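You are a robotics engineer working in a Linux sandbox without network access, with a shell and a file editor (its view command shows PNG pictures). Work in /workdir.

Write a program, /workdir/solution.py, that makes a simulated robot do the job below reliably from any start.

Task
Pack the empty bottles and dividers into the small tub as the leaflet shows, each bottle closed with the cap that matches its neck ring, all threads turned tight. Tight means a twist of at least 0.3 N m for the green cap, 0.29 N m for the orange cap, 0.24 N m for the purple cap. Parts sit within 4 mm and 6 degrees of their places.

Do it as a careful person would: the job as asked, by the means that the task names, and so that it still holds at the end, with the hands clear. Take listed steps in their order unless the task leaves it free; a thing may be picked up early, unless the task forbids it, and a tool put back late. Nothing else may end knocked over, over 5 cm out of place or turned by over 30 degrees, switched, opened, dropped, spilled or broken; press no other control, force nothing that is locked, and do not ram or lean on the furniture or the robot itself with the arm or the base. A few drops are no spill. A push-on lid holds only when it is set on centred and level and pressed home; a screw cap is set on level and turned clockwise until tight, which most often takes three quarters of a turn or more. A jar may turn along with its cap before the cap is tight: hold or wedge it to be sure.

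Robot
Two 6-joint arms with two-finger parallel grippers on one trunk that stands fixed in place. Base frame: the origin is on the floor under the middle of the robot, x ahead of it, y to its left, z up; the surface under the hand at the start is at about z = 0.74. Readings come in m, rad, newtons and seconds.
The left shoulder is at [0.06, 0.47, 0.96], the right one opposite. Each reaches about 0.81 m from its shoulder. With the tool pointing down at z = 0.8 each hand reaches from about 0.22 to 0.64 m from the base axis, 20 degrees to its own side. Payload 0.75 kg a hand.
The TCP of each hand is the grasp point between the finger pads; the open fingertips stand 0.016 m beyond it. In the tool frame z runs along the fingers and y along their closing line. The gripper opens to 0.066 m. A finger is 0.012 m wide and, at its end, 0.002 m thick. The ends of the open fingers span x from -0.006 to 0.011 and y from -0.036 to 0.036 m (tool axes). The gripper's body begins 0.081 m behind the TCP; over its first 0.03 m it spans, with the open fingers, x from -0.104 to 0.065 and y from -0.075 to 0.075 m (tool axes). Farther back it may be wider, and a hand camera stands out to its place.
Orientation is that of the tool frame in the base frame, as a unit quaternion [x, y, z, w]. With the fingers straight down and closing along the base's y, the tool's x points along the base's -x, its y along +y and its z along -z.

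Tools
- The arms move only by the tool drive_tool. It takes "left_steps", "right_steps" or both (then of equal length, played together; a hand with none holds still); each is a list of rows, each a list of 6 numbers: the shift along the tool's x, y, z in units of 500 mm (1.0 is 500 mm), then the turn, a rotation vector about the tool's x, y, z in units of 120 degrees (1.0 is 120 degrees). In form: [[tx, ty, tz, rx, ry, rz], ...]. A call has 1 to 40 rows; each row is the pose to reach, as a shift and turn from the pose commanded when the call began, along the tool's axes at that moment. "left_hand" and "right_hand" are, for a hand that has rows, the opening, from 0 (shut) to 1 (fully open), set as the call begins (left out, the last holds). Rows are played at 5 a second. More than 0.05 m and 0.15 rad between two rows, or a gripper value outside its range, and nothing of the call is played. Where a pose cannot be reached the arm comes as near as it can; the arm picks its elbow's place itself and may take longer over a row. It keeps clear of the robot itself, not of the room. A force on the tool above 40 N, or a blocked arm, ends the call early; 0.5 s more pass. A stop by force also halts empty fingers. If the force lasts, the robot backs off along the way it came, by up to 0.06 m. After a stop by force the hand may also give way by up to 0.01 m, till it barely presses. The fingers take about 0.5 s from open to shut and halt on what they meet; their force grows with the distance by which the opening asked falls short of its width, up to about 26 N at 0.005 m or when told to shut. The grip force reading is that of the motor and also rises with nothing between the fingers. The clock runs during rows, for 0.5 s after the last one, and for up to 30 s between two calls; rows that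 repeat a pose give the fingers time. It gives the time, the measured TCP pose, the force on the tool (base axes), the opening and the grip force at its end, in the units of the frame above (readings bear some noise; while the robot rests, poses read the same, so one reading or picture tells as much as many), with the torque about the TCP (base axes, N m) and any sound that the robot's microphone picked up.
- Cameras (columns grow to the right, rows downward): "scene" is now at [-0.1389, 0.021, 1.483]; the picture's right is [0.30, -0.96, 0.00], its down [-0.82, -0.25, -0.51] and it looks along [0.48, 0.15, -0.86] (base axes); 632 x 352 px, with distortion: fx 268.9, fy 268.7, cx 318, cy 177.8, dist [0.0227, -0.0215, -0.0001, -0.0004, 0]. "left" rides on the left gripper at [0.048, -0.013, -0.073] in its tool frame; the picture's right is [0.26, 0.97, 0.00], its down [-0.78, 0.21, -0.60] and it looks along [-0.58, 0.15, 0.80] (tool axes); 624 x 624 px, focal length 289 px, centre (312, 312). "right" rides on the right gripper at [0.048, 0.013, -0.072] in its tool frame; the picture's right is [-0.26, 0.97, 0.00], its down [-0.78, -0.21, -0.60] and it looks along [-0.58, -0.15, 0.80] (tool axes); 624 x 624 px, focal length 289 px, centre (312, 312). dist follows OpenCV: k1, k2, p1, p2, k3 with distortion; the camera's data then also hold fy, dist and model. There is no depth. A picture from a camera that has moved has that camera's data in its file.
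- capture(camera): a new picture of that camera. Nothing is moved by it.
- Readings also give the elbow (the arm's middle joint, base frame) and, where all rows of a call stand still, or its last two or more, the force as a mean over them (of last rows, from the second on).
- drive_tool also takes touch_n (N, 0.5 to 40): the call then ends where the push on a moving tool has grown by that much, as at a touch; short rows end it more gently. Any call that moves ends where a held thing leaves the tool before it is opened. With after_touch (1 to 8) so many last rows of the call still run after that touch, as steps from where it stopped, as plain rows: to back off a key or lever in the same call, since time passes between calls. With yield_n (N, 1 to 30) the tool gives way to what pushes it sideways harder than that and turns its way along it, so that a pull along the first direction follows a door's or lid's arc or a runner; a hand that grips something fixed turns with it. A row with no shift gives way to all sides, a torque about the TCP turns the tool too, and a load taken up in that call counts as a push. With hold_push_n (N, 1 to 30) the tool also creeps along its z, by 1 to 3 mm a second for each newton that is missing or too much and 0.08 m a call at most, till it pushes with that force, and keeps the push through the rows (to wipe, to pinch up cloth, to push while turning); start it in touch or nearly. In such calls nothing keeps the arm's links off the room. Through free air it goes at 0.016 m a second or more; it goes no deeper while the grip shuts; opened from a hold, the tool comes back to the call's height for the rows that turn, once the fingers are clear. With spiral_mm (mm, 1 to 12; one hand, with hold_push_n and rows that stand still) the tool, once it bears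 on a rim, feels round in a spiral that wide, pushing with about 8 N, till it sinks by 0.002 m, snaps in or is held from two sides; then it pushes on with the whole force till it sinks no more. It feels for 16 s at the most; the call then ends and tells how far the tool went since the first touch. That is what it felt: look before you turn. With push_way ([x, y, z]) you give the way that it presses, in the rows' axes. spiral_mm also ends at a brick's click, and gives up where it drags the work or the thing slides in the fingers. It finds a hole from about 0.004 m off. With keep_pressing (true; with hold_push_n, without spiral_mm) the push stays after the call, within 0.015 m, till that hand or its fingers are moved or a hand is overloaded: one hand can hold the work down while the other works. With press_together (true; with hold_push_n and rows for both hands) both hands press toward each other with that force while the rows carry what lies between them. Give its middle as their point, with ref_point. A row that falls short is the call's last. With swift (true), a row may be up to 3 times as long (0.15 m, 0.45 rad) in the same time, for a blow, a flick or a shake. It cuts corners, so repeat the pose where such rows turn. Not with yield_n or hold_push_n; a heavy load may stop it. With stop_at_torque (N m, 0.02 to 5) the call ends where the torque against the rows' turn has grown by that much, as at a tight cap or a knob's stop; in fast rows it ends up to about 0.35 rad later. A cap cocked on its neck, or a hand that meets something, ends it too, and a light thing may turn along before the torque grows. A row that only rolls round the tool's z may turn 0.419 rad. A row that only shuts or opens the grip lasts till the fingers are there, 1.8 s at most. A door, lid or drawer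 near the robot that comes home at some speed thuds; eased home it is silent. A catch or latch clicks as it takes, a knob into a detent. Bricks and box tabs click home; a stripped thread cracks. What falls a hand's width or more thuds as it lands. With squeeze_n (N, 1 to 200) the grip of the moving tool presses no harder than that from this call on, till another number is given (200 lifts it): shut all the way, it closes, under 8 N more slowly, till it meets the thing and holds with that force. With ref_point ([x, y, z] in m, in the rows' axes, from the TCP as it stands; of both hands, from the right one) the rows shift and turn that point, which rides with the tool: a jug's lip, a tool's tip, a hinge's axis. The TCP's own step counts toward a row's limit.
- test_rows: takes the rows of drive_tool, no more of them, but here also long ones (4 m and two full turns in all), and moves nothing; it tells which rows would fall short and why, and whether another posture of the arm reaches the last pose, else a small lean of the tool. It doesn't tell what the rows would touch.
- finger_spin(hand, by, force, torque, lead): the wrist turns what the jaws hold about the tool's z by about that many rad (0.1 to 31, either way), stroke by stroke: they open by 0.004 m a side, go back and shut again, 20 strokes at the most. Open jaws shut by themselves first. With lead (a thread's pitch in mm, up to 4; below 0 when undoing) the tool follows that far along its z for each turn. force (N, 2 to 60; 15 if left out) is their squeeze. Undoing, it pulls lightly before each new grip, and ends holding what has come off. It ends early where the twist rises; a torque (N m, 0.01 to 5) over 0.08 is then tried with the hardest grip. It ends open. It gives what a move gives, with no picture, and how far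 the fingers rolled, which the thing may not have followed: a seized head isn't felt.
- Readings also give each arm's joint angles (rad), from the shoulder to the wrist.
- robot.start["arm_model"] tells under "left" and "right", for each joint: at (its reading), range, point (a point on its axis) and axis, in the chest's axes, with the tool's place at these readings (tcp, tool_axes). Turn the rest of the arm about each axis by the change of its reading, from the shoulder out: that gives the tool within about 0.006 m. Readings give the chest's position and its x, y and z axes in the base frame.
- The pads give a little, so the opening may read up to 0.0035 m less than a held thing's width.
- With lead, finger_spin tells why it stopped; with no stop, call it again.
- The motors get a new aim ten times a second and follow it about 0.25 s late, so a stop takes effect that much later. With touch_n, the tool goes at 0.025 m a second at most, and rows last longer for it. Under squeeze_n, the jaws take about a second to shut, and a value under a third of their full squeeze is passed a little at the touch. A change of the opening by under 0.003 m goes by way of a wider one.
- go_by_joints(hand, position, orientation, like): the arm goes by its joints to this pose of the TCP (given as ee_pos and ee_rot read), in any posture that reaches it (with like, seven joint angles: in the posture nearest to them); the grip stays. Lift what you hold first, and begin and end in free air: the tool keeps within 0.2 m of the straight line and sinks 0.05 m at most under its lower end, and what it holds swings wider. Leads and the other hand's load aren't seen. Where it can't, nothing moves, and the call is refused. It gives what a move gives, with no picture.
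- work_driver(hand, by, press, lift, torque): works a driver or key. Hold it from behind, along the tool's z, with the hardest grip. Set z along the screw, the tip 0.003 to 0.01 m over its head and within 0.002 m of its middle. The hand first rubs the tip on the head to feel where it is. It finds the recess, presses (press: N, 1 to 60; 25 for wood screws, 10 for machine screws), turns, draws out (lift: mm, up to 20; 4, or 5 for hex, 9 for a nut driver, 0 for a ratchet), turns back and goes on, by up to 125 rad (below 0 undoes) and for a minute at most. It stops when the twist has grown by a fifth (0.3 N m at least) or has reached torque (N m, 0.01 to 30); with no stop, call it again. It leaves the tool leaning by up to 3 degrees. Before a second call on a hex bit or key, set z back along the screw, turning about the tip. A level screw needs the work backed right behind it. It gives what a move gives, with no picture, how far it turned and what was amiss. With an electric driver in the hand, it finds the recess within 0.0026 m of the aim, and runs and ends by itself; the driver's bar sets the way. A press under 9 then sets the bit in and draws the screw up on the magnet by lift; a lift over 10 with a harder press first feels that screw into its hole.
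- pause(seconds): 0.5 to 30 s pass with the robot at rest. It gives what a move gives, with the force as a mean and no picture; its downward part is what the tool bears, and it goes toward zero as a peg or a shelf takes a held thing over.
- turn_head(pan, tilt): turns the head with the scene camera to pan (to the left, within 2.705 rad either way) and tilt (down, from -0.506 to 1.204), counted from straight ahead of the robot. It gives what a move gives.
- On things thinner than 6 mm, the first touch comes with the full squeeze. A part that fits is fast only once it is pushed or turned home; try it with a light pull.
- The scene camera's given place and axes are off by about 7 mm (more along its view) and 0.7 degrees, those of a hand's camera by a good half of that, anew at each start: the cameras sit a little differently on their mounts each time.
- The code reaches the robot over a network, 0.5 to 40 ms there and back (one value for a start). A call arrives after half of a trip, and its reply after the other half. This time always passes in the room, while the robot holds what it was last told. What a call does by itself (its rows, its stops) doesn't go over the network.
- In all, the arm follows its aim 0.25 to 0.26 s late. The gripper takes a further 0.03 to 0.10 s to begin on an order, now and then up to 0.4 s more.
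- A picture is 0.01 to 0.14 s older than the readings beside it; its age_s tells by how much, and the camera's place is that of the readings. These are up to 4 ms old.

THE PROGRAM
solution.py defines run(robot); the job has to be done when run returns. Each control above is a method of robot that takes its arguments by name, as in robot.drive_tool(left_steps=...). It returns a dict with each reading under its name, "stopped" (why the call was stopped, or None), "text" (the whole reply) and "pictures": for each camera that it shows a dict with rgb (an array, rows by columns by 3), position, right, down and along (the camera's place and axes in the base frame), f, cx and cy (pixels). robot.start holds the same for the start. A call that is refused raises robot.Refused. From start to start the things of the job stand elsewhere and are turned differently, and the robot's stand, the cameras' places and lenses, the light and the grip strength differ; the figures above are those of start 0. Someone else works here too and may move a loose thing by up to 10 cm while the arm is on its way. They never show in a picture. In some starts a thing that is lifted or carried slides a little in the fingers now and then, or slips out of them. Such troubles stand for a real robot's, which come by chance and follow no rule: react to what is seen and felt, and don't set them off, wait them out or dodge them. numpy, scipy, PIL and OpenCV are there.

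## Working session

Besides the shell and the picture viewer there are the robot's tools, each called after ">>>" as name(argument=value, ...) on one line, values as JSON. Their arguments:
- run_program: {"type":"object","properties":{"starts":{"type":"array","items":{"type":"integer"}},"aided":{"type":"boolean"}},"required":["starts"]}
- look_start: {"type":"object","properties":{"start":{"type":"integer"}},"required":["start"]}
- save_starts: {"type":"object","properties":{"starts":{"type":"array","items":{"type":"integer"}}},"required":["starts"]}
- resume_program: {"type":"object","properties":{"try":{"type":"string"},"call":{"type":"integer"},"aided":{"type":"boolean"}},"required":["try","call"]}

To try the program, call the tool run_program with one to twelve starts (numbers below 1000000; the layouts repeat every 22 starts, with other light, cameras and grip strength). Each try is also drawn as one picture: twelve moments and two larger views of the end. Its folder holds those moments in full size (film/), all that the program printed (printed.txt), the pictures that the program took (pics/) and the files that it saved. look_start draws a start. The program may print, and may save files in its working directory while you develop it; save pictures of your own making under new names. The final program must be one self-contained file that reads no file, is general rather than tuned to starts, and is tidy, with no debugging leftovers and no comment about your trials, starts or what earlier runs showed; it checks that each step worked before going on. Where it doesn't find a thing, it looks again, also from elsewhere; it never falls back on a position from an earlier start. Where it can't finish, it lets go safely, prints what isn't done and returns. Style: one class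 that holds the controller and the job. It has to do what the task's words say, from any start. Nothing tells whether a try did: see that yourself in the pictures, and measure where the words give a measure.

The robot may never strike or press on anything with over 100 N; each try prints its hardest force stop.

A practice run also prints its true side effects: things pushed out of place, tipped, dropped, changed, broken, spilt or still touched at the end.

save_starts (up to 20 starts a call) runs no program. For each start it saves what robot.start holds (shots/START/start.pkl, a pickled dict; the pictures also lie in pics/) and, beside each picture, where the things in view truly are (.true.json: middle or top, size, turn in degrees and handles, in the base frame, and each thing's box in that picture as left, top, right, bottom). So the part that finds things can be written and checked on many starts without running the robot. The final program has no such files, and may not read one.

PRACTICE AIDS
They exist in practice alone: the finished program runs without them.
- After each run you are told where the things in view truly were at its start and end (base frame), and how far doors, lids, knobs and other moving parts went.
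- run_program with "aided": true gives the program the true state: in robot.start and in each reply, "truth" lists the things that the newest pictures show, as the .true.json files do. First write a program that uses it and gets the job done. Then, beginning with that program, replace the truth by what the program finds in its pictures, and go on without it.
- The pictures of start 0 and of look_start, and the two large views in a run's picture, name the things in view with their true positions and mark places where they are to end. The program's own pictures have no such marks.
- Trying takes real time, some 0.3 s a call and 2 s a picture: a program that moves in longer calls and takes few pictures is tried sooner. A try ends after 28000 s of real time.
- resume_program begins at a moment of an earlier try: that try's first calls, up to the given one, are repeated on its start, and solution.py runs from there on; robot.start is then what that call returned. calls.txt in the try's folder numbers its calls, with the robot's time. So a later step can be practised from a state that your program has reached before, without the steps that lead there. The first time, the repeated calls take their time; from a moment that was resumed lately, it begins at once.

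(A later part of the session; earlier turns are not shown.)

```bash
cd /workdir && cat src/a_geometry.py src/b_things.py
```

```text
"""Packs dividers and bottles into the tub in the leaflet's order, then screws the caps on tight."""
import contextlib
import itertools
from types import SimpleNamespace

import cv2
import numpy as np
from scipy import ndimage, sparse
from scipy.sparse import csgraph
from scipy.spatial.transform import Rotation

norm, rad = np.linalg.norm, np.radians
X, Y, Z = np.eye(3)

# ---- The robot ----
SIDE = {'left': 1, 'right': -1}
OTHER = {'left': 'right', 'right': 'left'}
SHOULDER = {hand: np.array([0.06, 0.47 * side, 0.96]) for hand, side in SIDE.items()}
UPPER_ARM, FOREARM, WRIST_TO_TCP = np.array([0.0595, 0, 0.3]), 0.3, 0.1998
JOINT_LOW = np.array([-3.054, -1.815, 0.035, -3.054, -1.8326, -3.054])
JOINT_HIGH = np.array([3.054, 1.2217, 3.1067, 3.054, 2.199, 3.054])
REACH = 0.583  # farther from the shoulder, the wrist is too near the stretched arm
FULL_OPENING = 0.066
ARM_SPREAD = np.repeat([0.025, 0.025, 0.0008, 0.005], 3)  # how far joint readings and camera mounts may be off
CAMERA_SPREAD = np.repeat([0.001, 0.004], 3)  # and what then remains unknown of a camera's pose


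def turn(axis, angle):
    """Poses (4 x 4, batched like angle) that turn about axis 0, 1 or 2."""
    angle = np.asarray(angle, float)
    pose = np.tile(np.eye(4), angle.shape + (1, 1))
    i, j = (axis + 1) % 3, (axis + 2) % 3
    pose[..., i, i] = pose[..., j, j] = np.cos(angle)
    pose[..., j, i] = np.sin(angle)
    pose[..., i, j] = -np.sin(angle)
    return pose


def shift(x=0.0, y=0.0, z=0.0):
    """Poses that shift; the three parts may be arrays."""
    step = np.stack(np.broadcast_arrays(x, y, z), -1)
    pose = np.tile(np.eye(4), step.shape[:-1] + (1, 1))
    pose[..., :3, 3] = step
    return pose


def flat(x, y, yaw, z=0.0):
    """Level poses at a place and heading."""
    return shift(x, y, z) @ turn(2, yaw)


def tool(yaw, pitch=0.0, roll=0.0):
    """Tool attitudes: straight down at pitch 0, else leaning so that the fingers point toward yaw."""
    return turn(2, yaw) @ turn(1, np.pi - np.asarray(pitch)) @ turn(2, roll)


def invert(pose):
    return np.linalg.inv(pose)


def carry(pose, points):
    """Points (n x 3) moved by one pose or by a batch of poses."""
    return points @ np.swapaxes(pose[..., :3, :3], -1, -2) + pose[..., None, :3, 3]


def twist(step):
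    """The pose for a shift and a rotation vector."""
    pose = shift(*step[:3])
    pose[:3, :3] = Rotation.from_rotvec(step[3:]).as_matrix()
    return pose


def untwist(pose):
    return np.concatenate([pose[..., :3, 3], Rotation.from_matrix(pose[..., :3, :3]).as_rotvec()], -1)


def between(start, end, count):
    """Poses along the straight way from start (left out) to end."""
    step = untwist(invert(start) @ end)
    return np.array([start @ twist(step * k / count) for k in range(1, count + 1)])


def wrap(angle, period=2 * np.pi):
    return (angle + period / 2) % period - period / 2


def heading(vector):
    return np.arctan2(vector[..., 1], vector[..., 0])


def grid(*values):
    """All combinations of the values, as one flat array for each."""
    return [axis.ravel() for axis in np.meshgrid(*values, indexing='ij')]


def links(hand, joints):
    """The poses of elbow, wrist and tool."""
    sign, q = -SIDE[hand], np.moveaxis(np.asarray(joints), -1, 0)
    elbow = shift(*SHOULDER[hand]) @ turn(2, sign * q[0]) @ turn(1, q[1]) @ shift(*UPPER_ARM) @ turn(1, q[2])
    wrist = elbow @ shift(z=FOREARM) @ turn(2, sign * q[3]) @ turn(1, q[4])
    return elbow, wrist, wrist @ turn(2, sign * q[5]) @ shift(z=WRIST_TO_TCP)


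def forward(hand, joints):
    return links(hand, joints)[2]


def inverse(hand, pose):
    """Joint angles for both postures of the wrist (first axis), and the wrist's distance from the shoulder."""
    sign = -SIDE[hand]
    wrist = pose[..., :3, 3] - WRIST_TO_TCP * pose[..., :3, 2] - SHOULDER[hand]
    span, upper, kink = norm(wrist, axis=-1), norm(UPPER_ARM), np.arctan2(UPPER_ARM[0], UPPER_ARM[2])
    bend = np.arccos(np.clip((span ** 2 - upper ** 2 - FOREARM ** 2) / (2 * upper * FOREARM), -1, 1))
    waist = heading(wrist)
    shoulder = (np.arctan2(norm(wrist[..., :2], axis=-1), wrist[..., 2]) - kink
                - np.arctan2(FOREARM * np.sin(bend), upper + FOREARM * np.cos(bend)))
    rest = turn(1, -shoulder - bend - kink) @ turn(2, -waist) @ pose
    return np.array([np.stack([sign * waist, shoulder, bend + kink,
                               sign * np.arctan2(flip * rest[..., 1, 2], flip * rest[..., 0, 2]),
                               flip * np.arccos(np.clip(rest[..., 2, 2], -1, 1)),
                               sign * np.arctan2(flip * rest[..., 2, 1], -flip * rest[..., 2, 0])], -1)
                     for flip in (1, -1)]), span


def nearest_joints(hand, pose, like):
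    options = inverse(hand, pose)[0]
    options = np.where(abs(options - like) > np.pi, like + wrap(options - like), options)
    return options[abs(options - like).sum(1).argmin()]


def lag(hand, joints, way):
    """How far the soft joints rest from their command after moving each its way (-1, 0 or 1)."""
    elbow, wrist, tip = links(hand, joints)
    out = turn(2, -SIDE[hand] * joints[0])[:3, 0]
    load = out @ (8.2 * elbow[:3, 3] + 11.4 * wrist[:3, 3] - 19.6 * SHOULDER[hand] + 0.7 * tip[:3, 2])
    droop = 0.7 * np.cross(tip[:3, 2], -Z)
    sag = [0, 3 + 3.1 * load, 6.5, -15 * SIDE[hand] * droop @ elbow[:3, 2], 8 * droop @ wrist[:3, 1], 0]
    friction = [3, 8 + 1.75 * abs(load), 7.5, 3, 5, 3]
    return 0.001 * (np.array(sag) - way * np.array(friction))


def hand_balls(opening):
    """Balls (x, y, z, radius, in the tool frame) that outline the gripper."""
    depth = np.linspace(0.015, -0.069, 9)
    known = [-0.07, -0.055, -0.04, -0.02, 0.0, 0.015]
    back, front, inner, outer = (np.interp(depth, known, values) / 1000 for values in (
        [-19, -27, -23, -14, -6, -2], [19, 28, 22, 14, 11, 7], [9, 8, 6, 4, 1, 0], [28, 29, 27, 19, 10, 2]))
    fingers = [np.c_[x, side * (opening / 2 + y), depth, 0 * depth] for side in (1, -1)
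               for x, y in ((back, inner), (front, inner), (back, outer), (front, outer), ((back + front) / 2, outer))]
    rail = [[0, y, -0.09, 0.015] for y in np.linspace(-0.063, 0.063, 7)]
    cameras = [[x, y, z, size] for y in (-0.012, 0.012)
               for x, z, size in ((0.048, -0.081, 0.013), (-0.085, -0.11, 0.022), (-0.055, -0.115, 0.022))]
    wrist = [[0, 0, z, 0.036] for z in (-0.115, -0.155, -0.2)]
    return np.vstack(fingers + [rail, cameras, wrist])


def block(pose, half, radius=0.0):
    """A solid: a box with its upright edges grown by radius (a cylinder, where it has no width)."""
    return invert(pose), np.array(half, float), radius


def rod(start, end, radius):
    along = (end - start) / norm(end - start)
    pose = shift(*(start + end) / 2) @ turn(2, heading(along)) @ turn(1, np.arccos(np.clip(along[2], -1, 1)))
    return block(pose, [0, 0, norm(end - start) / 2], radius)


def gap(points, solids):
    """The distance from each point to the nearest solid, below zero inside of one."""
    least = np.full(points.shape[:-1], np.inf)
    for to_local, half, radius in solids:
        x, y, z = np.moveaxis(abs(points @ to_local[:3, :3].T + to_local[:3, 3]) - half, -1, 0)
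        side = np.hypot(np.maximum(x, 0), np.maximum(y, 0)) + np.minimum(np.maximum(x, y), 0) - radius
        outside = np.hypot(np.maximum(side, 0), np.maximum(z, 0))
        least = np.minimum(least, outside + np.minimum(np.maximum(side, z), 0))
    return least
# ---- The things ----
TABLE = 0.74
RIM, FLOOR = 0.09, 0.004  # heights on the tub
TUB_HALF = np.array([0.103, 0.0705])
WALL = np.array([0.0975, 0.065])  # middle of the tub's walls
CELL = np.array([0.0652, 0.0326])
RIB = 0.0326
DIVIDER_LENGTH, DIVIDER_HEIGHT = {'long': 0.189, 'short': 0.124}, 0.096
RACK_PITCH, RACK_FLOOR = 0.0355, 0.008
BOTTLE_HALF, BOTTLE_RADIUS = 0.094, 0.027  # a bottle's x runs from its middle to its neck
CAP_RADIUS, CAP_HEIGHT = 0.0155, 0.015
LEAFLET_HALF = 0.21
COLUMNS = ('green', 'orange', 'purple')  # the leaflet's order, from one end of the tub to the other
TIGHT = {'green': 0.30, 'orange': 0.29, 'purple': 0.24}
HELD = {  # how far a thing may be off in the fingers, along and about its own axes
    'divider': np.array([0.003, 0.001, 0.003, 0.008, 0.035, 0.008]), 'bottle': np.array([0.003, 0.0015, 0.005, 0, 0.05, 0.015]),
    'cap': np.array([0.003, 0.001, 0.0012, 0, 0, 0])}
SLIPS = [(0, 0), (0, 0.006), (0.1, 0), (-0.1, 0), (0.22, 0), (-0.22, 0)]  # how it may have pivoted and slid there
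SETTLED = np.array([0.003, 0.003, 0, 0, 0, 0.02])  # and the tub, since it was last seen
PLAY = {'divider': 0.0005, 'bottle': 0.0035, 'cap': 0.0035}  # of what sits in the tub
PADDLE_HEIGHT, PADDLE_WIDTH, PADDLE_PLAY = 0.155, 0.034, 0.92  # of the fingers among the necks
WAIST = 0.117  # the height at which a bottle in the tub can be gripped from the side
UPRIGHT = turn(1, -np.pi / 2)


def make(kind, sort, place, pose=None):
    """A thing; place is a word for where it is, seat the pose in the tub's frame where it belongs."""
    return SimpleNamespace(kind=kind, sort=sort, place=place, pose=pose, seat=None, twist=0.0)


def resting(kind, place):
    """The pose of a thing that lies at this place (x, y, yaw) on the table."""
    return flat(*place, TABLE + {'bottle': BOTTLE_RADIUS, 'cap': CAP_HEIGHT / 2}.get(kind, 0))


def cell(colour, row):
    """Where the middle of a bottle belongs, in the tub's frame."""
    return shift((COLUMNS.index(colour) - 1) * CELL[0], row * CELL[1], FLOOR + BOTTLE_HALF)


def mouth(bottle):
    return (bottle.pose @ [BOTTLE_HALF, 0, 0, 1])[:3]


def freedom(thing, slide, spin):
    """How far, along and about its own axes, a thing that rests on something may be off."""
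    if thing.kind == 'bottle' and thing.pose[2, 0] > 0.7:
        return np.array([0, slide, slide, 0, 0, 0])
    return np.array([slide, slide, 0, 0, 0, spin * (thing.kind != 'cap')])


def solids_of(thing):
    pose = thing.pose
    if thing.kind == 'leaflet':
        return [block(pose @ turn(1, 0.2) @ shift(0.1, 0, 0.18), [0.1, LEAFLET_HALF, 0.2])]
    if thing.kind == 'tub':
        return [block(pose @ shift(*(side * (WALL + 0.002) * axis), RIM / 2), [*np.where(axis, 0.004, TUB_HALF), RIM / 2])
                for side in (1, -1) for axis in np.eye(2)]
    if thing.kind == 'divider':
        return [block(pose, [DIVIDER_LENGTH[thing.sort] / 2, 0.003, DIVIDER_HEIGHT / 2])]
    if thing.kind == 'rack':
        return [block(pose @ shift(z=0.012), [0.036, 0.052, 0.012])]
    if thing.kind == 'cap':
        return [block(pose, [0, 0, CAP_HEIGHT / 2], CAP_RADIUS)]
    return [rod(*carry(pose, np.outer(ends, X)), radius)
            for ends, radius in (((-0.094, 0.045), 0.028), ((0.045, 0.06), 0.023), ((0.06, 0.094), 0.015))]


def balls_of(thing):
    """Balls (x, y, z, radius, in its own frame) that outline a thing."""
    if thing.kind == 'divider':
        half = DIVIDER_LENGTH[thing.sort] / 2
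        return np.array([[x, 0, z, 0.003] for x in np.linspace(-half, half, 11) for z in (-0.045, 0, 0.045)])
    if thing.kind == 'rack':
        return np.array([[x, y, 0.012, 0.012] for x in np.linspace(-0.026, 0.026, 4) for y in np.linspace(-0.042, 0.042, 5)])
    if thing.kind == 'cap':
        return np.array([[0.009 * np.cos(a), 0.009 * np.sin(a), 0, 0.007] for a in np.arange(6) * np.pi / 3])
    return np.array([[x, 0, 0, 0.028] for x in np.linspace(-0.068, 0.035, 6)] + [[0.06, 0, 0, 0.018], [0.08, 0, 0, 0.015]])


def placed_balls(thing, pose):
    balls = balls_of(thing)
    return np.c_[carry(pose, balls[:, :3]), balls[:, 3]]


def tub_room(places, balls):
    """For places of the tub (x, y, yaw), the room to the nearest of the balls, seen from above."""
    room, cos, sin = np.full(places.shape[:-1], 1.0), np.cos(places[..., 2]), np.sin(places[..., 2])
    for x, y, _, radius in balls:
        dx, dy = x - places[..., 0], y - places[..., 1]
        a, b = abs(cos * dx + sin * dy) - TUB_HALF[0] - 0.004, abs(cos * dy - sin * dx) - TUB_HALF[1]
        room = np.minimum(room, np.hypot(np.maximum(a, 0), np.maximum(b, 0)) + np.minimum(np.maximum(a, b), 0) - radius)
    return room


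def place_of(pose):
    """x, y and yaw of a level pose."""
    return np.array([pose[0, 3], pose[1, 3], heading(pose[:3, 0])])


def above(poses, *heights):
    """Paths (n x steps) that pass each of the poses at these heights over it."""
    return shift(z=np.array(heights)) @ poses[:, None]


def distance(pose, other):
    """How far two poses are apart; a turn counts by what it does at 0.1 m."""
    return norm(untwist(invert(pose) @ other) * [1, 1, 1, 0.1, 0.1, 0.1])


# ---- Grasps ----
def grasps_of(poses, cost, opening, width, rise):
    """Tool poses in a thing's frame (sorts x variants; the variants of a sort hold it alike) and their cost;
    the opening to come with, the least and most width when it is held, and how far it is lifted."""
    return SimpleNamespace(poses=poses, cost=cost, opening=opening, width=width, rise=rise)


def body_grasps():
    along, pitch, roll = grid([-0.04, -0.005], rad([-45, -30, -15, 0, 15, 30, 45]), [0, np.pi])
    poses, lean = shift(along) @ tool(0, pitch, roll) @ shift(z=-0.003), rad([0, -10, 10, -20, 20])
    cost = ((pitch / 0.5) ** 2 + 15 * abs(along) + 2 * (roll > 0))[:, None] + (lean / 0.2) ** 2
    return grasps_of(turn(0, lean) @ poses[:, None], cost, FULL_OPENING, (0.045, 0.06), 0.09)


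def neck_grasps():
    pitch, lean = rad([[30], [20], [40]]), rad([0, -15, 15, -30, 30])
    cost = 20 * (pitch - rad(30)) ** 2 + (lean / 0.3) ** 2
    return grasps_of(turn(0, lean) @ shift(0.086) @ tool(np.pi, pitch), cost, 0.046, (0.017, 0.027), 0.13)


def cap_grasps(pitches):
    pitch, yaw = np.meshgrid(rad(pitches), rad(np.arange(0, 360, 15)), indexing='ij')
    poses = shift(z=0.004) @ tool(yaw, pitch) @ shift(-0.002 * np.sin(pitch), 0, -0.008)
    return grasps_of(poses, (rad(pitches) / 0.6) ** 2, 0.046, (0.026, 0.034), 0.09)


def divider_grasps(places, rise):
    """Pinches of the top edge at these places along it."""
    along, pitch, roll = grid(places, rad(np.arange(-50, 51, 10)), [0, np.pi])
    poses = shift(along, 0, DIVIDER_HEIGHT / 2 - 0.016) @ tool(0, pitch, roll) @ shift(z=-0.012)
    return grasps_of(poses[:, None], (pitch / 0.6) ** 2, 0.02, (0.001, 0.006), rise)


def wall_grasps():
    """Pinches of the tub's wall at its rim."""
    poses, cost = [], []
    for quarter in range(4):
        depth = WALL[1 - quarter % 2]
        along, pitch, roll = grid([-0.04, 0.04] if quarter % 2 else [-0.066, 0, 0.066],
                                  rad([-50, -35, -20, 0, 20, 35, 50]), [0, np.pi])
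        poses.append(turn(2, quarter * np.pi / 2) @ shift(along, depth, RIM - 0.009) @ tool(0, pitch, roll) @ shift(z=-0.007))
        cost.append((pitch / 0.5) ** 2 + 400 * (along ** 2 + depth ** 2))
    return grasps_of(np.vstack(poses), np.concatenate(cost), 0.024, (0.001, 0.012), 0)
```

```bash
cd /workdir && cat src/c_pictures.py src/d_search.py; cat v4.py; cat tg.py; cat lg.sh; ls runs | tail -20
```

```text
# ---- Pictures ----
TINTS = {  # hue and its spread in degrees, and the saturation that counts in full
    'green': (76, 16, 0.3), 'orange': (17, 13, 0.35), 'purple': (276, 22, 0.22), 'blue': (227, 15, 0.35),
    'lime': (110, 65, 0.12), 'peach': (10, 42, 0.16), 'cherry': (325, 28, 0.1)}
LABELS = {'green': ('lime', -0.046, 0.027), 'orange': ('peach', -0.05, 0.026), 'purple': ('cherry', -0.018, 0.034)}
SURVEY = np.array([  # the left tool's place, yaw, pitch and roll for pictures of the whole table in many postures
    [0.49, 0.38, 0.98, -80, 60, 170], [0.31, 0.22, 1.08, -80, 50, 170], [0.45, 0.48, 1.02, -20, 50, 135],
    [0.33, 0.06, 1.02, -10, 20, -90], [0.54, 0.26, 1.06, -80, 40, -135], [0.25, 0.24, 1.00, -90, -30, 0],
    [0.36, 0.30, 1.02, 0, 0, 0], [0.47, 0.26, 1.00, 80, 30, 170], [0.41, 0.20, 1.02, 80, 30, -170],
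    [0.34, 0.02, 0.98, 30, 70, -135], [0.46, 0.38, 1.02, 90, -10, 135]])
FINGERTIP = np.array([[8.6, 32.5, 16], [-1.4, 32.5, 16], [-11, 34.7, -15], [15.3, 45, -15]]) / 1000  # corners, when open
SURE = {'tub': 0.4, 'divider': 0.6, 'cap': 0.7, 'bottle': 0.52}  # the share of its edges by which a thing is known
STEP = 0.0005
ACROSS = STEP * np.arange(-36, 37)  # where a picture is sampled across an edge


def camera_pose(picture):
    pose = shift(*picture['position'])
    pose[:3, :3] = Rotation.from_matrix(np.array([picture[key] for key in ('right', 'down', 'along')]).T).as_matrix()
    return pose


def unit(vectors):
    return vectors / np.maximum(norm(vectors, axis=-1, keepdims=True), 1e-9)


def project(picture, points):
    local = (points - picture.pose[:3, 3]) @ picture.pose[:3, :3]
    return local[..., :2] / np.maximum(local[..., 2:], 1e-3) * picture.focal + picture.centre


def sample(image, pixels):
    """The image at pixels (rows x columns x 2), zero outside of it."""
    return cv2.remap(image, np.clip(pixels, -9, 9999).astype(np.float32), None, cv2.INTER_LINEAR)


def free_of_fingers(picture, lens, opening):
    """A mask of the picture, zero where the hand's own fingers are."""
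    view, free = SimpleNamespace(pose=lens, focal=picture.focal, centre=picture.centre), np.zeros(picture.rgb.shape[:2], np.uint8)
    free[2:-2, 2:-2] = 1
    finger = np.vstack([hand_balls(opening)[:45, :3], [0.028, opening / 2 + 0.045, -0.04]])
    for side in (1, -1):
        pixels = project(view, finger[finger[:, 2] > -0.06] * [1, side, 1])
        cv2.fillConvexPoly(free, cv2.convexHull(np.clip(pixels, -9999, 9999).astype(np.int32)), 0)
    return cv2.erode(free, np.ones((9, 9)))


def colours_at(picture, points):
    return sample(picture.rgb, project(picture, points)).astype(np.float32) * picture.gain


def chroma(colours):
    """Hue and saturation as one complex number."""
    red, green, blue = np.moveaxis(colours, -1, 0)
    return (red - (green + blue) / 2 + 0.866j * (green - blue)) / ((red + green + blue) / 3 + 10)


def tint(chromas, name):
    """How much of the named colour there is, from 0 to 1."""
    hue, spread, full = TINTS[name]
    strength = abs(chromas) + 1e-6
    off = (1 - (chromas * complex(np.exp(-1j * rad(hue)))).real / strength) / float(1 - np.cos(rad(spread)))
    return np.minimum(strength / full, 1) * np.exp(-np.minimum(off * off, 20))


def hidden(eye, points, solids):
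    """Which of the points lie behind one of the solids, taken as boxes."""
    behind = np.zeros(len(points), bool)
    for to_local, half, radius in solids:
        start, size = carry(to_local, eye[None]), half + [0.9 * radius, 0.9 * radius, 0]
        ends = (np.array([-size, size])[:, None] - start) / (carry(to_local, points) - start + 1e-9)
        behind |= np.maximum(ends.min(0).max(1), 0) < np.minimum(ends.max(0).min(1), 0.985)
    return behind


def cap_place(picture, ray):
    """Where a cap lies that is seen along this ray (in the camera's frame)."""
    way = picture.pose[:3, :3] @ ray
    return picture.pose[:3, 3] + way * (picture.pose[2, 3] - TABLE - CAP_HEIGHT / 2) / max(-way[2], 0.01)


def cap_blobs(picture):
    """Colour and ray of all that looks like a cap on the table."""
    colours = cv2.blur(picture.rgb, (3, 3)).astype(np.float32) * picture.gain
    chromas, blobs = chroma(colours), []
    for colour in COLUMNS:
        mask = cv2.morphologyEx((tint(chromas, colour) > 0.55).astype(np.uint8), cv2.MORPH_OPEN, np.ones((3, 3)))
        count, labels, stats, centres = cv2.connectedComponentsWithStats(mask)
        for k in np.flatnonzero(stats[1:, 4] > 120) + 1:
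            ray = unit(np.r_[(centres[k] - picture.centre) / picture.focal, 1])
            way, distance = picture.pose[:3, :3] @ ray, norm(cap_place(picture, ray) - picture.pose[:3, 3])
            area = CAP_RADIUS * (-np.pi * CAP_RADIUS * way[2] + 2 * CAP_HEIGHT * norm(way[:2]))
            if distance > 0.6 or not 0.7 < stats[k, 4] * ray[2] ** 3 * (distance / picture.focal) ** 2 / area < 1.35:
                continue
            blob = (labels == k).astype(np.uint8)
            around = (cv2.dilate(blob, np.ones((13, 13))) > cv2.dilate(blob, np.ones((7, 7))))
            if picture.free[around].all() and np.percentile(abs(chromas[around]), 80) < 0.16:
                blobs.append((colour, ray))
    return blobs


# ---- Outlines ----
def lathe(*profile):
    """Points on circles round the x axis, each given by its x and its radius."""
    angle = np.arange(24) * np.pi / 12
    return np.vstack([np.c_[0 * angle + x, radius * np.cos(angle), radius * np.sin(angle)] for x, radius in profile])


def corners(*half):
    return np.array(list(itertools.product((-1, 1), repeat=3))) * half


def parts_of(thing):
    """What shows of a thing: points, colour, and the width of the band through them (0 for their convex hull)."""
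    if thing.kind == 'tub':
        bend = [np.array([x, y]) * (0.094, 0.0615) + 0.006 * np.array([np.cos(angle), np.sin(angle)])
                for quarter, (x, y) in enumerate(((1, 1), (-1, 1), (-1, -1), (1, -1)))
                for angle in (quarter + np.array([0, 0.5, 1])) * np.pi / 2]
        return [(np.c_[bend, np.full(12, 0.088)], None, 0.006)]
    if thing.kind == 'fingers':
        return [(FINGERTIP * [1, side, 1], None, 0) for side in (1, -1)]
    if thing.kind == 'divider':
        return [(corners(DIVIDER_LENGTH[thing.sort] / 2, 0.002, DIVIDER_HEIGHT / 2), 'blue', 0)]
    if thing.kind == 'cap':
        return [(lathe((-0.0075, CAP_RADIUS), (0.0065, CAP_RADIUS), (0.0075, 0.0145))[:, ::-1], thing.sort, 0)]
    _, low, high = LABELS[thing.sort]
    body = lathe((-0.094, 0.022), (-0.088, 0.027), (0.032, 0.027), (0.045, 0.0245), (0.056, 0.02), (0.065, 0.014))
    neck = [(lathe((0.0805, 0.0135)), thing.sort, 0.003), (lathe((0.082, 0.0125), (0.094, 0.0125)), None, 0)]
    return neck if thing.place == 'tub' else neck + [(body, None, 0), (lathe((low, 0.0273), (high, 0.0273)), None, 0)]


def outline(vertices, eye, band):
    """Points along a band or round a hull as seen from the eye, the way along it and the way out across it."""
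    middle = vertices.mean(0)
    if not band:
        local = carry(rod(eye, middle, 0)[0], vertices)
        depth = local[:, 2:] + norm(middle - eye) / 2
        vertices = vertices[cv2.convexHull((local[:, :2] / np.maximum(depth, 0.005)).astype(np.float32), returnPoints=False)[:, 0]]
    sides = np.roll(vertices, -1, 0) - vertices
    ends = np.cumsum(norm(sides, axis=1))
    places = np.linspace(0, ends[-1], int(np.clip(ends[-1] / 0.006, 24, 90)), endpoint=False) + 0.001
    k = np.searchsorted(ends, places)
    along = unit(sides[k])
    points = vertices[k] + sides[k] - (ends[k] - places)[:, None] * along
    out = unit(np.cross(along, points - eye))
    return points, along, out * np.sign(((points - middle) * out).sum(1))[:, None]


def edge_strength(colours, colour, width):
    """For rows of colours across an edge or a band: how much each sample looks like it, from 0 to 1."""
    def at(values, offset, blur):
        values = ndimage.gaussian_filter1d(values, blur / STEP, axis=1, mode='nearest')
        return values[:, np.clip(np.arange(len(ACROSS)) + round(offset / STEP), 0, len(ACROSS) - 1)]

    light = np.log(colours + 25)
    if width:
        amount = tint(chroma(colours), colour) if colour else 5 * light.mean(-1)
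        middle, (inner, outer) = at(amount, 0, width / 4), (at(amount, side * 0.9 * width, width / 4) for side in (-1, 1))
        rise = np.maximum(middle - (inner + outer) / 2 - 0.25 * abs(inner - outer), 0)
        return rise / (rise + 0.4)
    step = norm(at(light, STEP, STEP) - at(light, -STEP, STEP), axis=-1)
    step /= step + 0.15
    if colour is None:
        return 0.6 * step
    amount = tint(chroma(colours), colour)
    return step * np.clip(1.5 * at(amount, -0.0015, STEP) - at(amount, 0.0015, STEP), 0, 1)


def trace_edges(part, thing, picture, solids):
    """Samples the picture across the edges that it should show of a thing itself or of a part that sits in it."""
    eye, found = (invert(part.pose) @ picture.pose)[:3, 3], []
    for vertices, colour, width in parts_of(part):
        if colour is None and part is not thing:
            continue
        points, along, out = outline(vertices, eye, width)
        world = carry(part.pose, points)
        seen = sample(picture.free, project(picture, world[None]))[0] > 0
        if colour and width:  # the far side of a ring is behind the neck
            seen &= (unit(points * [0, 1, 1]) * unit((eye - points) * [0, 1, 1])).sum(1) > -0.35
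        seen[seen] = ~hidden(picture.pose[:3, 3], world[seen], solids + picture.other_arm)
        if seen.any():
            rows = carry(part.pose, points[seen, None] + ACROSS[:, None] * out[seen, None])
            colours = sum(colours_at(picture, rows + offset * (along[seen] @ part.pose[:3, :3].T)[:, None])
                          for offset in (-0.001, 0, 0.001)) / 3
            strength = edge_strength(colours, colour, width) * sample(picture.free, project(picture, rows))
            found.append((points[seen], out[seen], strength, np.full(seen.sum(), colour is not None)))
    if not found:
        return None
    points, out, strength, tinted = map(np.concatenate, zip(*found))
    seat = invert(thing.pose) @ part.pose
    return SimpleNamespace(thing=thing, picture=picture, points=carry(seat, points), out=out @ seat[:3, :3].T,
                           strength=strength, tinted=tinted, play=0 if part is thing else PLAY[part.kind])


def best_shift(traces, spread, random):
    """The move of the thing, within about this spread, that lays its edges on the strongest ones in the pictures."""
    slopes = np.vstack([np.c_[trace.out, np.cross(trace.points, trace.out)] for trace in traces]) * spread / STEP
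    strength = np.vstack([ndimage.uniform_filter1d(trace.strength, 1 + 2 * round(trace.play / STEP))
                          * (1 + 300 * trace.play) for trace in traces])
    leaders, scatter, rows = np.zeros((1, 6)), 1.0, np.arange(len(slopes))
    for blur, count in ((4, 900), (3, 400), (2, 300), (1.5, 200)):
        table = np.pad(ndimage.gaussian_filter1d(strength, blur, axis=1, mode='constant'), ((0, 0), (1, 1)))
        moves = np.vstack([leaders, leaders[random.integers(len(leaders), size=count)] + random.normal(0, scatter, (count, 6))])
        moves *= np.asarray(spread) > 0
        columns = np.clip(moves @ slopes.T + len(ACROSS) / 2 + 1, 0, len(ACROSS) + 1).astype(int)
        score = table[rows, columns].mean(1) * np.exp(-0.012 * (moves ** 2).sum(1))
        leaders, scatter = moves[np.argsort(-score)[:10]], scatter * 0.4
    return twist(leaders[0] * spread)


def sight_of(trace, reach):
    """Takes the strongest edge near each of the traced points as seen."""
    strength = trace.strength
    k = np.clip((strength * np.exp(-0.5 * (ACROSS / (reach + trace.play)) ** 2)).argmax(1), 2, len(ACROSS) - 3)
    rows = np.arange(len(k))
    k += np.array([strength[rows, k + j] for j in (-1, 0, 1)]).argmax(0) - 1
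    before, peak, after = (strength[rows, k + j] for j in (-1, 0, 1))
    offset = ACROSS[k] + STEP * np.clip(0.5 * (after - before) / np.maximum(2 * peak - before - after, 1e-6), -0.5, 0.5)
    to_camera = invert(trace.picture.pose) @ trace.thing.pose
    rays, out = unit(carry(to_camera, trace.points + offset[:, None] * trace.out)), trace.out @ to_camera[:3, :3].T
    trace.planes = unit(out - (out * rays).sum(1, keepdims=True) * rays)
    trace.weights = np.where(peak > 0.15, peak, 0) / (1 + (trace.play / 0.0007) ** 2)
    trace.match = (peak > 0.2) & (abs(offset) < 0.0015 + trace.play)
    trace.offset = offset  #dev
    return trace


def quality(sights):
    """The share of a thing's edges that were found; the coloured ones count as much as all the others."""
    if not sights:
        return 0.0
    match, tinted, out = (np.concatenate([getattr(sight, key) for sight in sights]) for key in ('match', 'tinted', 'out'))
    if sights[0].thing.kind == 'tub':  # edges along it and across it must both show, and so must the necks in it
        weights = out.T[:2, None] ** 2 * np.array([tinted, ~tinted])
        necks = np.concatenate([np.ones(6)] + [sight.match for sight in sights if sight.play == PLAY['bottle']])
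        return float(min(*(weights @ match / (weights.sum(-1) + 3)).max(1), necks.mean()))
    counts = np.array([tinted.sum(), (~tinted).sum()])
    return float(np.average([match[tinted].sum(), match[~tinted].sum()] / (counts + 3), weights=np.minimum(counts, 12)))
# ---- Searching the table ----
PIXEL = 0.003  # of a view from above
VIEW_HEIGHT = {'cap': 0.008, 'bottle': 0.042, 'tub': 0.088}  # where the things show best


def top_view(pictures, height, centre=(0.53, 0.0), half=(0.37, 0.66)):
    """What the pictures together show of a level plane: colour, light, texture and bright lines."""
    x, y = (middle + np.arange(-size, size, PIXEL) for middle, size in zip(centre, half))
    points, total, weight = np.stack(np.meshgrid(x, y, height, indexing='ij'), -1)[:, :, 0], 0, 1e-6
    for picture in pictures:
        rays, pixels = points - picture.pose[:3, 3], project(picture, points)
        share = cv2.erode(sample(picture.free, pixels), np.ones((3, 3))) * rays[..., 2] ** 4 / (rays ** 2).sum(-1) ** 3
        colours = sample(picture.rgb, pixels) * picture.gain
        light = np.log(colours.mean(-1) + 25)
        detail = light - cv2.GaussianBlur(light, (0, 0), 1.6)
        texture = np.minimum(8 * np.sqrt(cv2.GaussianBlur(detail ** 2, (0, 0), 1)), 1)
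        lines = np.clip(12 * cv2.GaussianBlur(detail, (0, 0), 0.6), 0, 1)
        total, weight = total + share[..., None] * np.dstack([colours, light, texture, lines]), weight + share
    maps = (total / weight[..., None]).astype(np.float32)
    return SimpleNamespace(points=points, chroma=chroma(maps[..., :3]), light=maps[..., 3], texture=maps[..., 4],
                           lines=maps[..., 5], seen=weight > 0.05)


def pattern(kind, sort, view):
    """How a thing shows from above: its size, and maps with the areas where they are high and where low."""
    def inside(x, y, half_x, half_y, grow=0.0):
        return (abs(x) < half_x + grow) & (abs(y) < half_y + grow)

    def around(area, near, far):
        return lambda x, y: area(x, y, far) & ~area(x, y, near)

    def disc(x, y, grow=0.0):
        return np.hypot(x, y) < CAP_RADIUS + grow

    def bottle(x, y, grow=0.0):
        return inside(x, y, BOTTLE_HALF, np.interp(x, [0.035, 0.068], [BOTTLE_RADIUS, 0.014]), grow)

    def label(x, y):
        return bottle(x, y) & (x > LABELS[sort][1]) & (x < LABELS[sort][2])

    def rim(x, y, grow=0.0):
        return inside(x, y, *TUB_HALF, grow)

    def dividers(x, y, grow=0.0):
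        return sum(inside(x, y - k * RACK_PITCH, DIVIDER_LENGTH[sort] / 2, 0.003, grow)
                   for k, sort in ((1, 'long'), (0, 'short'), (-1, 'short'))) > 0

    def sheet(x, y, grow=0.0):
        return inside(x - 0.03, y, 0.03, LEAFLET_HALF, grow) & (x < 0.06)

    if kind == 'cap':
        return 0.03, [(tint(view.chroma, sort), disc, around(disc, 0.004, 0.012))]
    if kind == 'bottle':
        return 0.11, [(view.texture, bottle, around(bottle, 0.004, 0.012)),
                      (tint(view.chroma, LABELS[sort][0]), label, lambda x, y: bottle(x, y, 0.01) & ~label(x, y))]
    if kind == 'tub':
        return 0.14, [(view.lines, around(rim, -0.006, 0), lambda x, y: around(rim, -0.015, 0.009)(x, y) & ~around(rim, -0.009, 0.003)(x, y))]
    if kind == 'rack':
        return 0.13, [(2 * abs(view.chroma) * tint(view.chroma, 'blue'), dividers, around(dividers, 0.006, 0.015))]
    return 0.26, [(view.light, sheet, around(sheet, 0.002, 0.025)),
                  (view.texture, around(sheet, -0.005, 0.005), around(sheet, 0.012, 0.025))]


def search(kind, sort, view, yaws, allowed):
    """The likeliest places (x, y, yaw) of a thing within the allowed part of the view, with their scores."""
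    size, terms = pattern(kind, sort, view)
    offsets = PIXEL * np.arange(-round(size / PIXEL), round(size / PIXEL) + 1)
    x, y = np.meshgrid(offsets, offsets, indexing='ij')
    best, best_yaw = np.zeros(view.light.shape), np.zeros(view.light.shape)
    for yaw in yaws:
        local, score = (x * np.cos(yaw) + y * np.sin(yaw), y * np.cos(yaw) - x * np.sin(yaw)), allowed & view.seen
        for values, high, low in terms:
            high, low = high(*local), low(*local)
            kernel = (high / high.sum() - low / low.sum()).astype(np.float32)
            contrast = cv2.filter2D(values.astype(np.float32), -1, kernel, borderType=cv2.BORDER_REPLICATE)
            score = score * np.maximum(contrast, 0) ** (1 / len(terms))
        best, best_yaw = np.maximum(best, score), np.where(score > best, yaw, best_yaw)
    rows, columns = np.nonzero((best == ndimage.maximum_filter(best, 15)) & (best > 0.1))
    order = np.argsort(-best[rows, columns])[:3]
    return [(np.array([*view.points[i, j, :2], best_yaw[i, j]]), best[i, j]) for i, j in zip(rows[order], columns[order])]
from rp import *
# v4.py cols w folder:id ... first fit of the held cap with the bottle, both outlines
cols=int(sys.argv[1]); w=int(sys.argv[2]); I=[]
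for a in sys.argv[3:]:
    f,i=a.split(':'); i=int(i); f=f.replace('s','_start'); R=records(f)
    r=[r for r in R if i in [p['id'] for p in r['pictures']] and r['things'][r['index'][0]].kind=='cap'][0]
    b,T,P=setup(f,r); p=[p for p in P if p.id==i][0]; sp={id(t):s for t,s in zip(T,r['spreads'])}
    q=b.fit(T,[p],lambda x:sp.get(id(x),np.zeros(6))*2); print(a,q)
    c=project(p,T[0].pose[:3,3]-0.02*Z); x0,y0=np.clip(c-w/2,0,624-w).astype(int)
    I.append(draw(p,b.last_sights,520/w,(x0,y0,w))[::-1,::-1][:519,:519])
sheet(I,cols)
import sys,re,glob
# cap summary: H hold width/z, h = lateral miss at each hover look, D miss z(true z,tilt), S stroke, torque/cap-bottle yaw
for f in sorted(glob.glob('runs/'+sys.argv[1]+'/out.txt')):
    print('==',f[5:-8]); line=''; lastb=0
    for l in open(f):
        w=l.split()
        if len(w)<3: continue
        y=re.search(r'yaw (\S+) (\S+) wrist (\S+)',l); y=y and [round(float(v)) if v!='None' else 0 for v in y.groups()]
        B=[list(map(float,b.split())) for b in re.findall(r'\[([-0-9. e]*)\]',l)]
        t=re.search(r'tilt (\d+)',l); t=t and t[1]
        if w[2]=='hold': line+=f' {w[0]} H{float(w[6])*1e3:.0f}'
        elif w[2:4]==['cap','hover']: line+=f' h{(B[0][0]**2+B[0][1]**2)**.5:.1f}'; last=B[-1]
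        elif w[2:4]==['cap','down']: line+=f' D{B[0][2]:.1f}'+(f'(z{B[-1][2]:.0f} t{t} d{((B[-1][0]-last[0])**2+(B[-1][1]-last[1])**2)**.5:.1f})' if t else '')
        elif w[2]=='stroke': line+=f' S{float(w[6]):.0f}{w[7][0]}'+(f'({(y[0]-y[1])%360},b{y[1]})' if t else '')
        elif w[2]=='regrip': line+=' R' if .028<float(w[3])<.032 else ' R'+w[3]
        elif w[2]=='tighten': line+=f' {float(w[4])*100:.0f}'+(f'/{(y[0]-y[1])%360}' if any(y[:2]) else '')+(f'b{y[1]}' if y[1]!=lastb else '')
        elif w[2]=='closed': print(w[4][:3],line); line=''
        elif w[2]=='!!' and 'torque grew' not in l: line+=' !!'+' '.join(w[3:16])
        if y: lastb=y[1]
    if line: print('...',line)
# lg.sh folder from to [exclude-regex]
awk -F'[][ ]' -v a=$2 -v b=$3 '$2>=a && $2<=b' runs/$1/out.txt | grep -v "^\[[0-9]* t=[0-9.]*\] \(${4:-lower\|candidate}\)" | sed -E 's/ t=[0-9.]+//; s/-?[0-9.]+e-[0-9]+/0/g; s/the commanded pose is now the measured one//; s/cap\/bottle yaw/yaws/' | cut -c1-${5:-190}
025_start5
025_start9
026_start1
026_start10
026_start11
026_start12
026_start13
026_start14
026_start15
026_start2
026_start3
026_start6
026_start7
026_start8
027_start13
027_start15
027_start16
027_start17
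027_start4
027_start5
```

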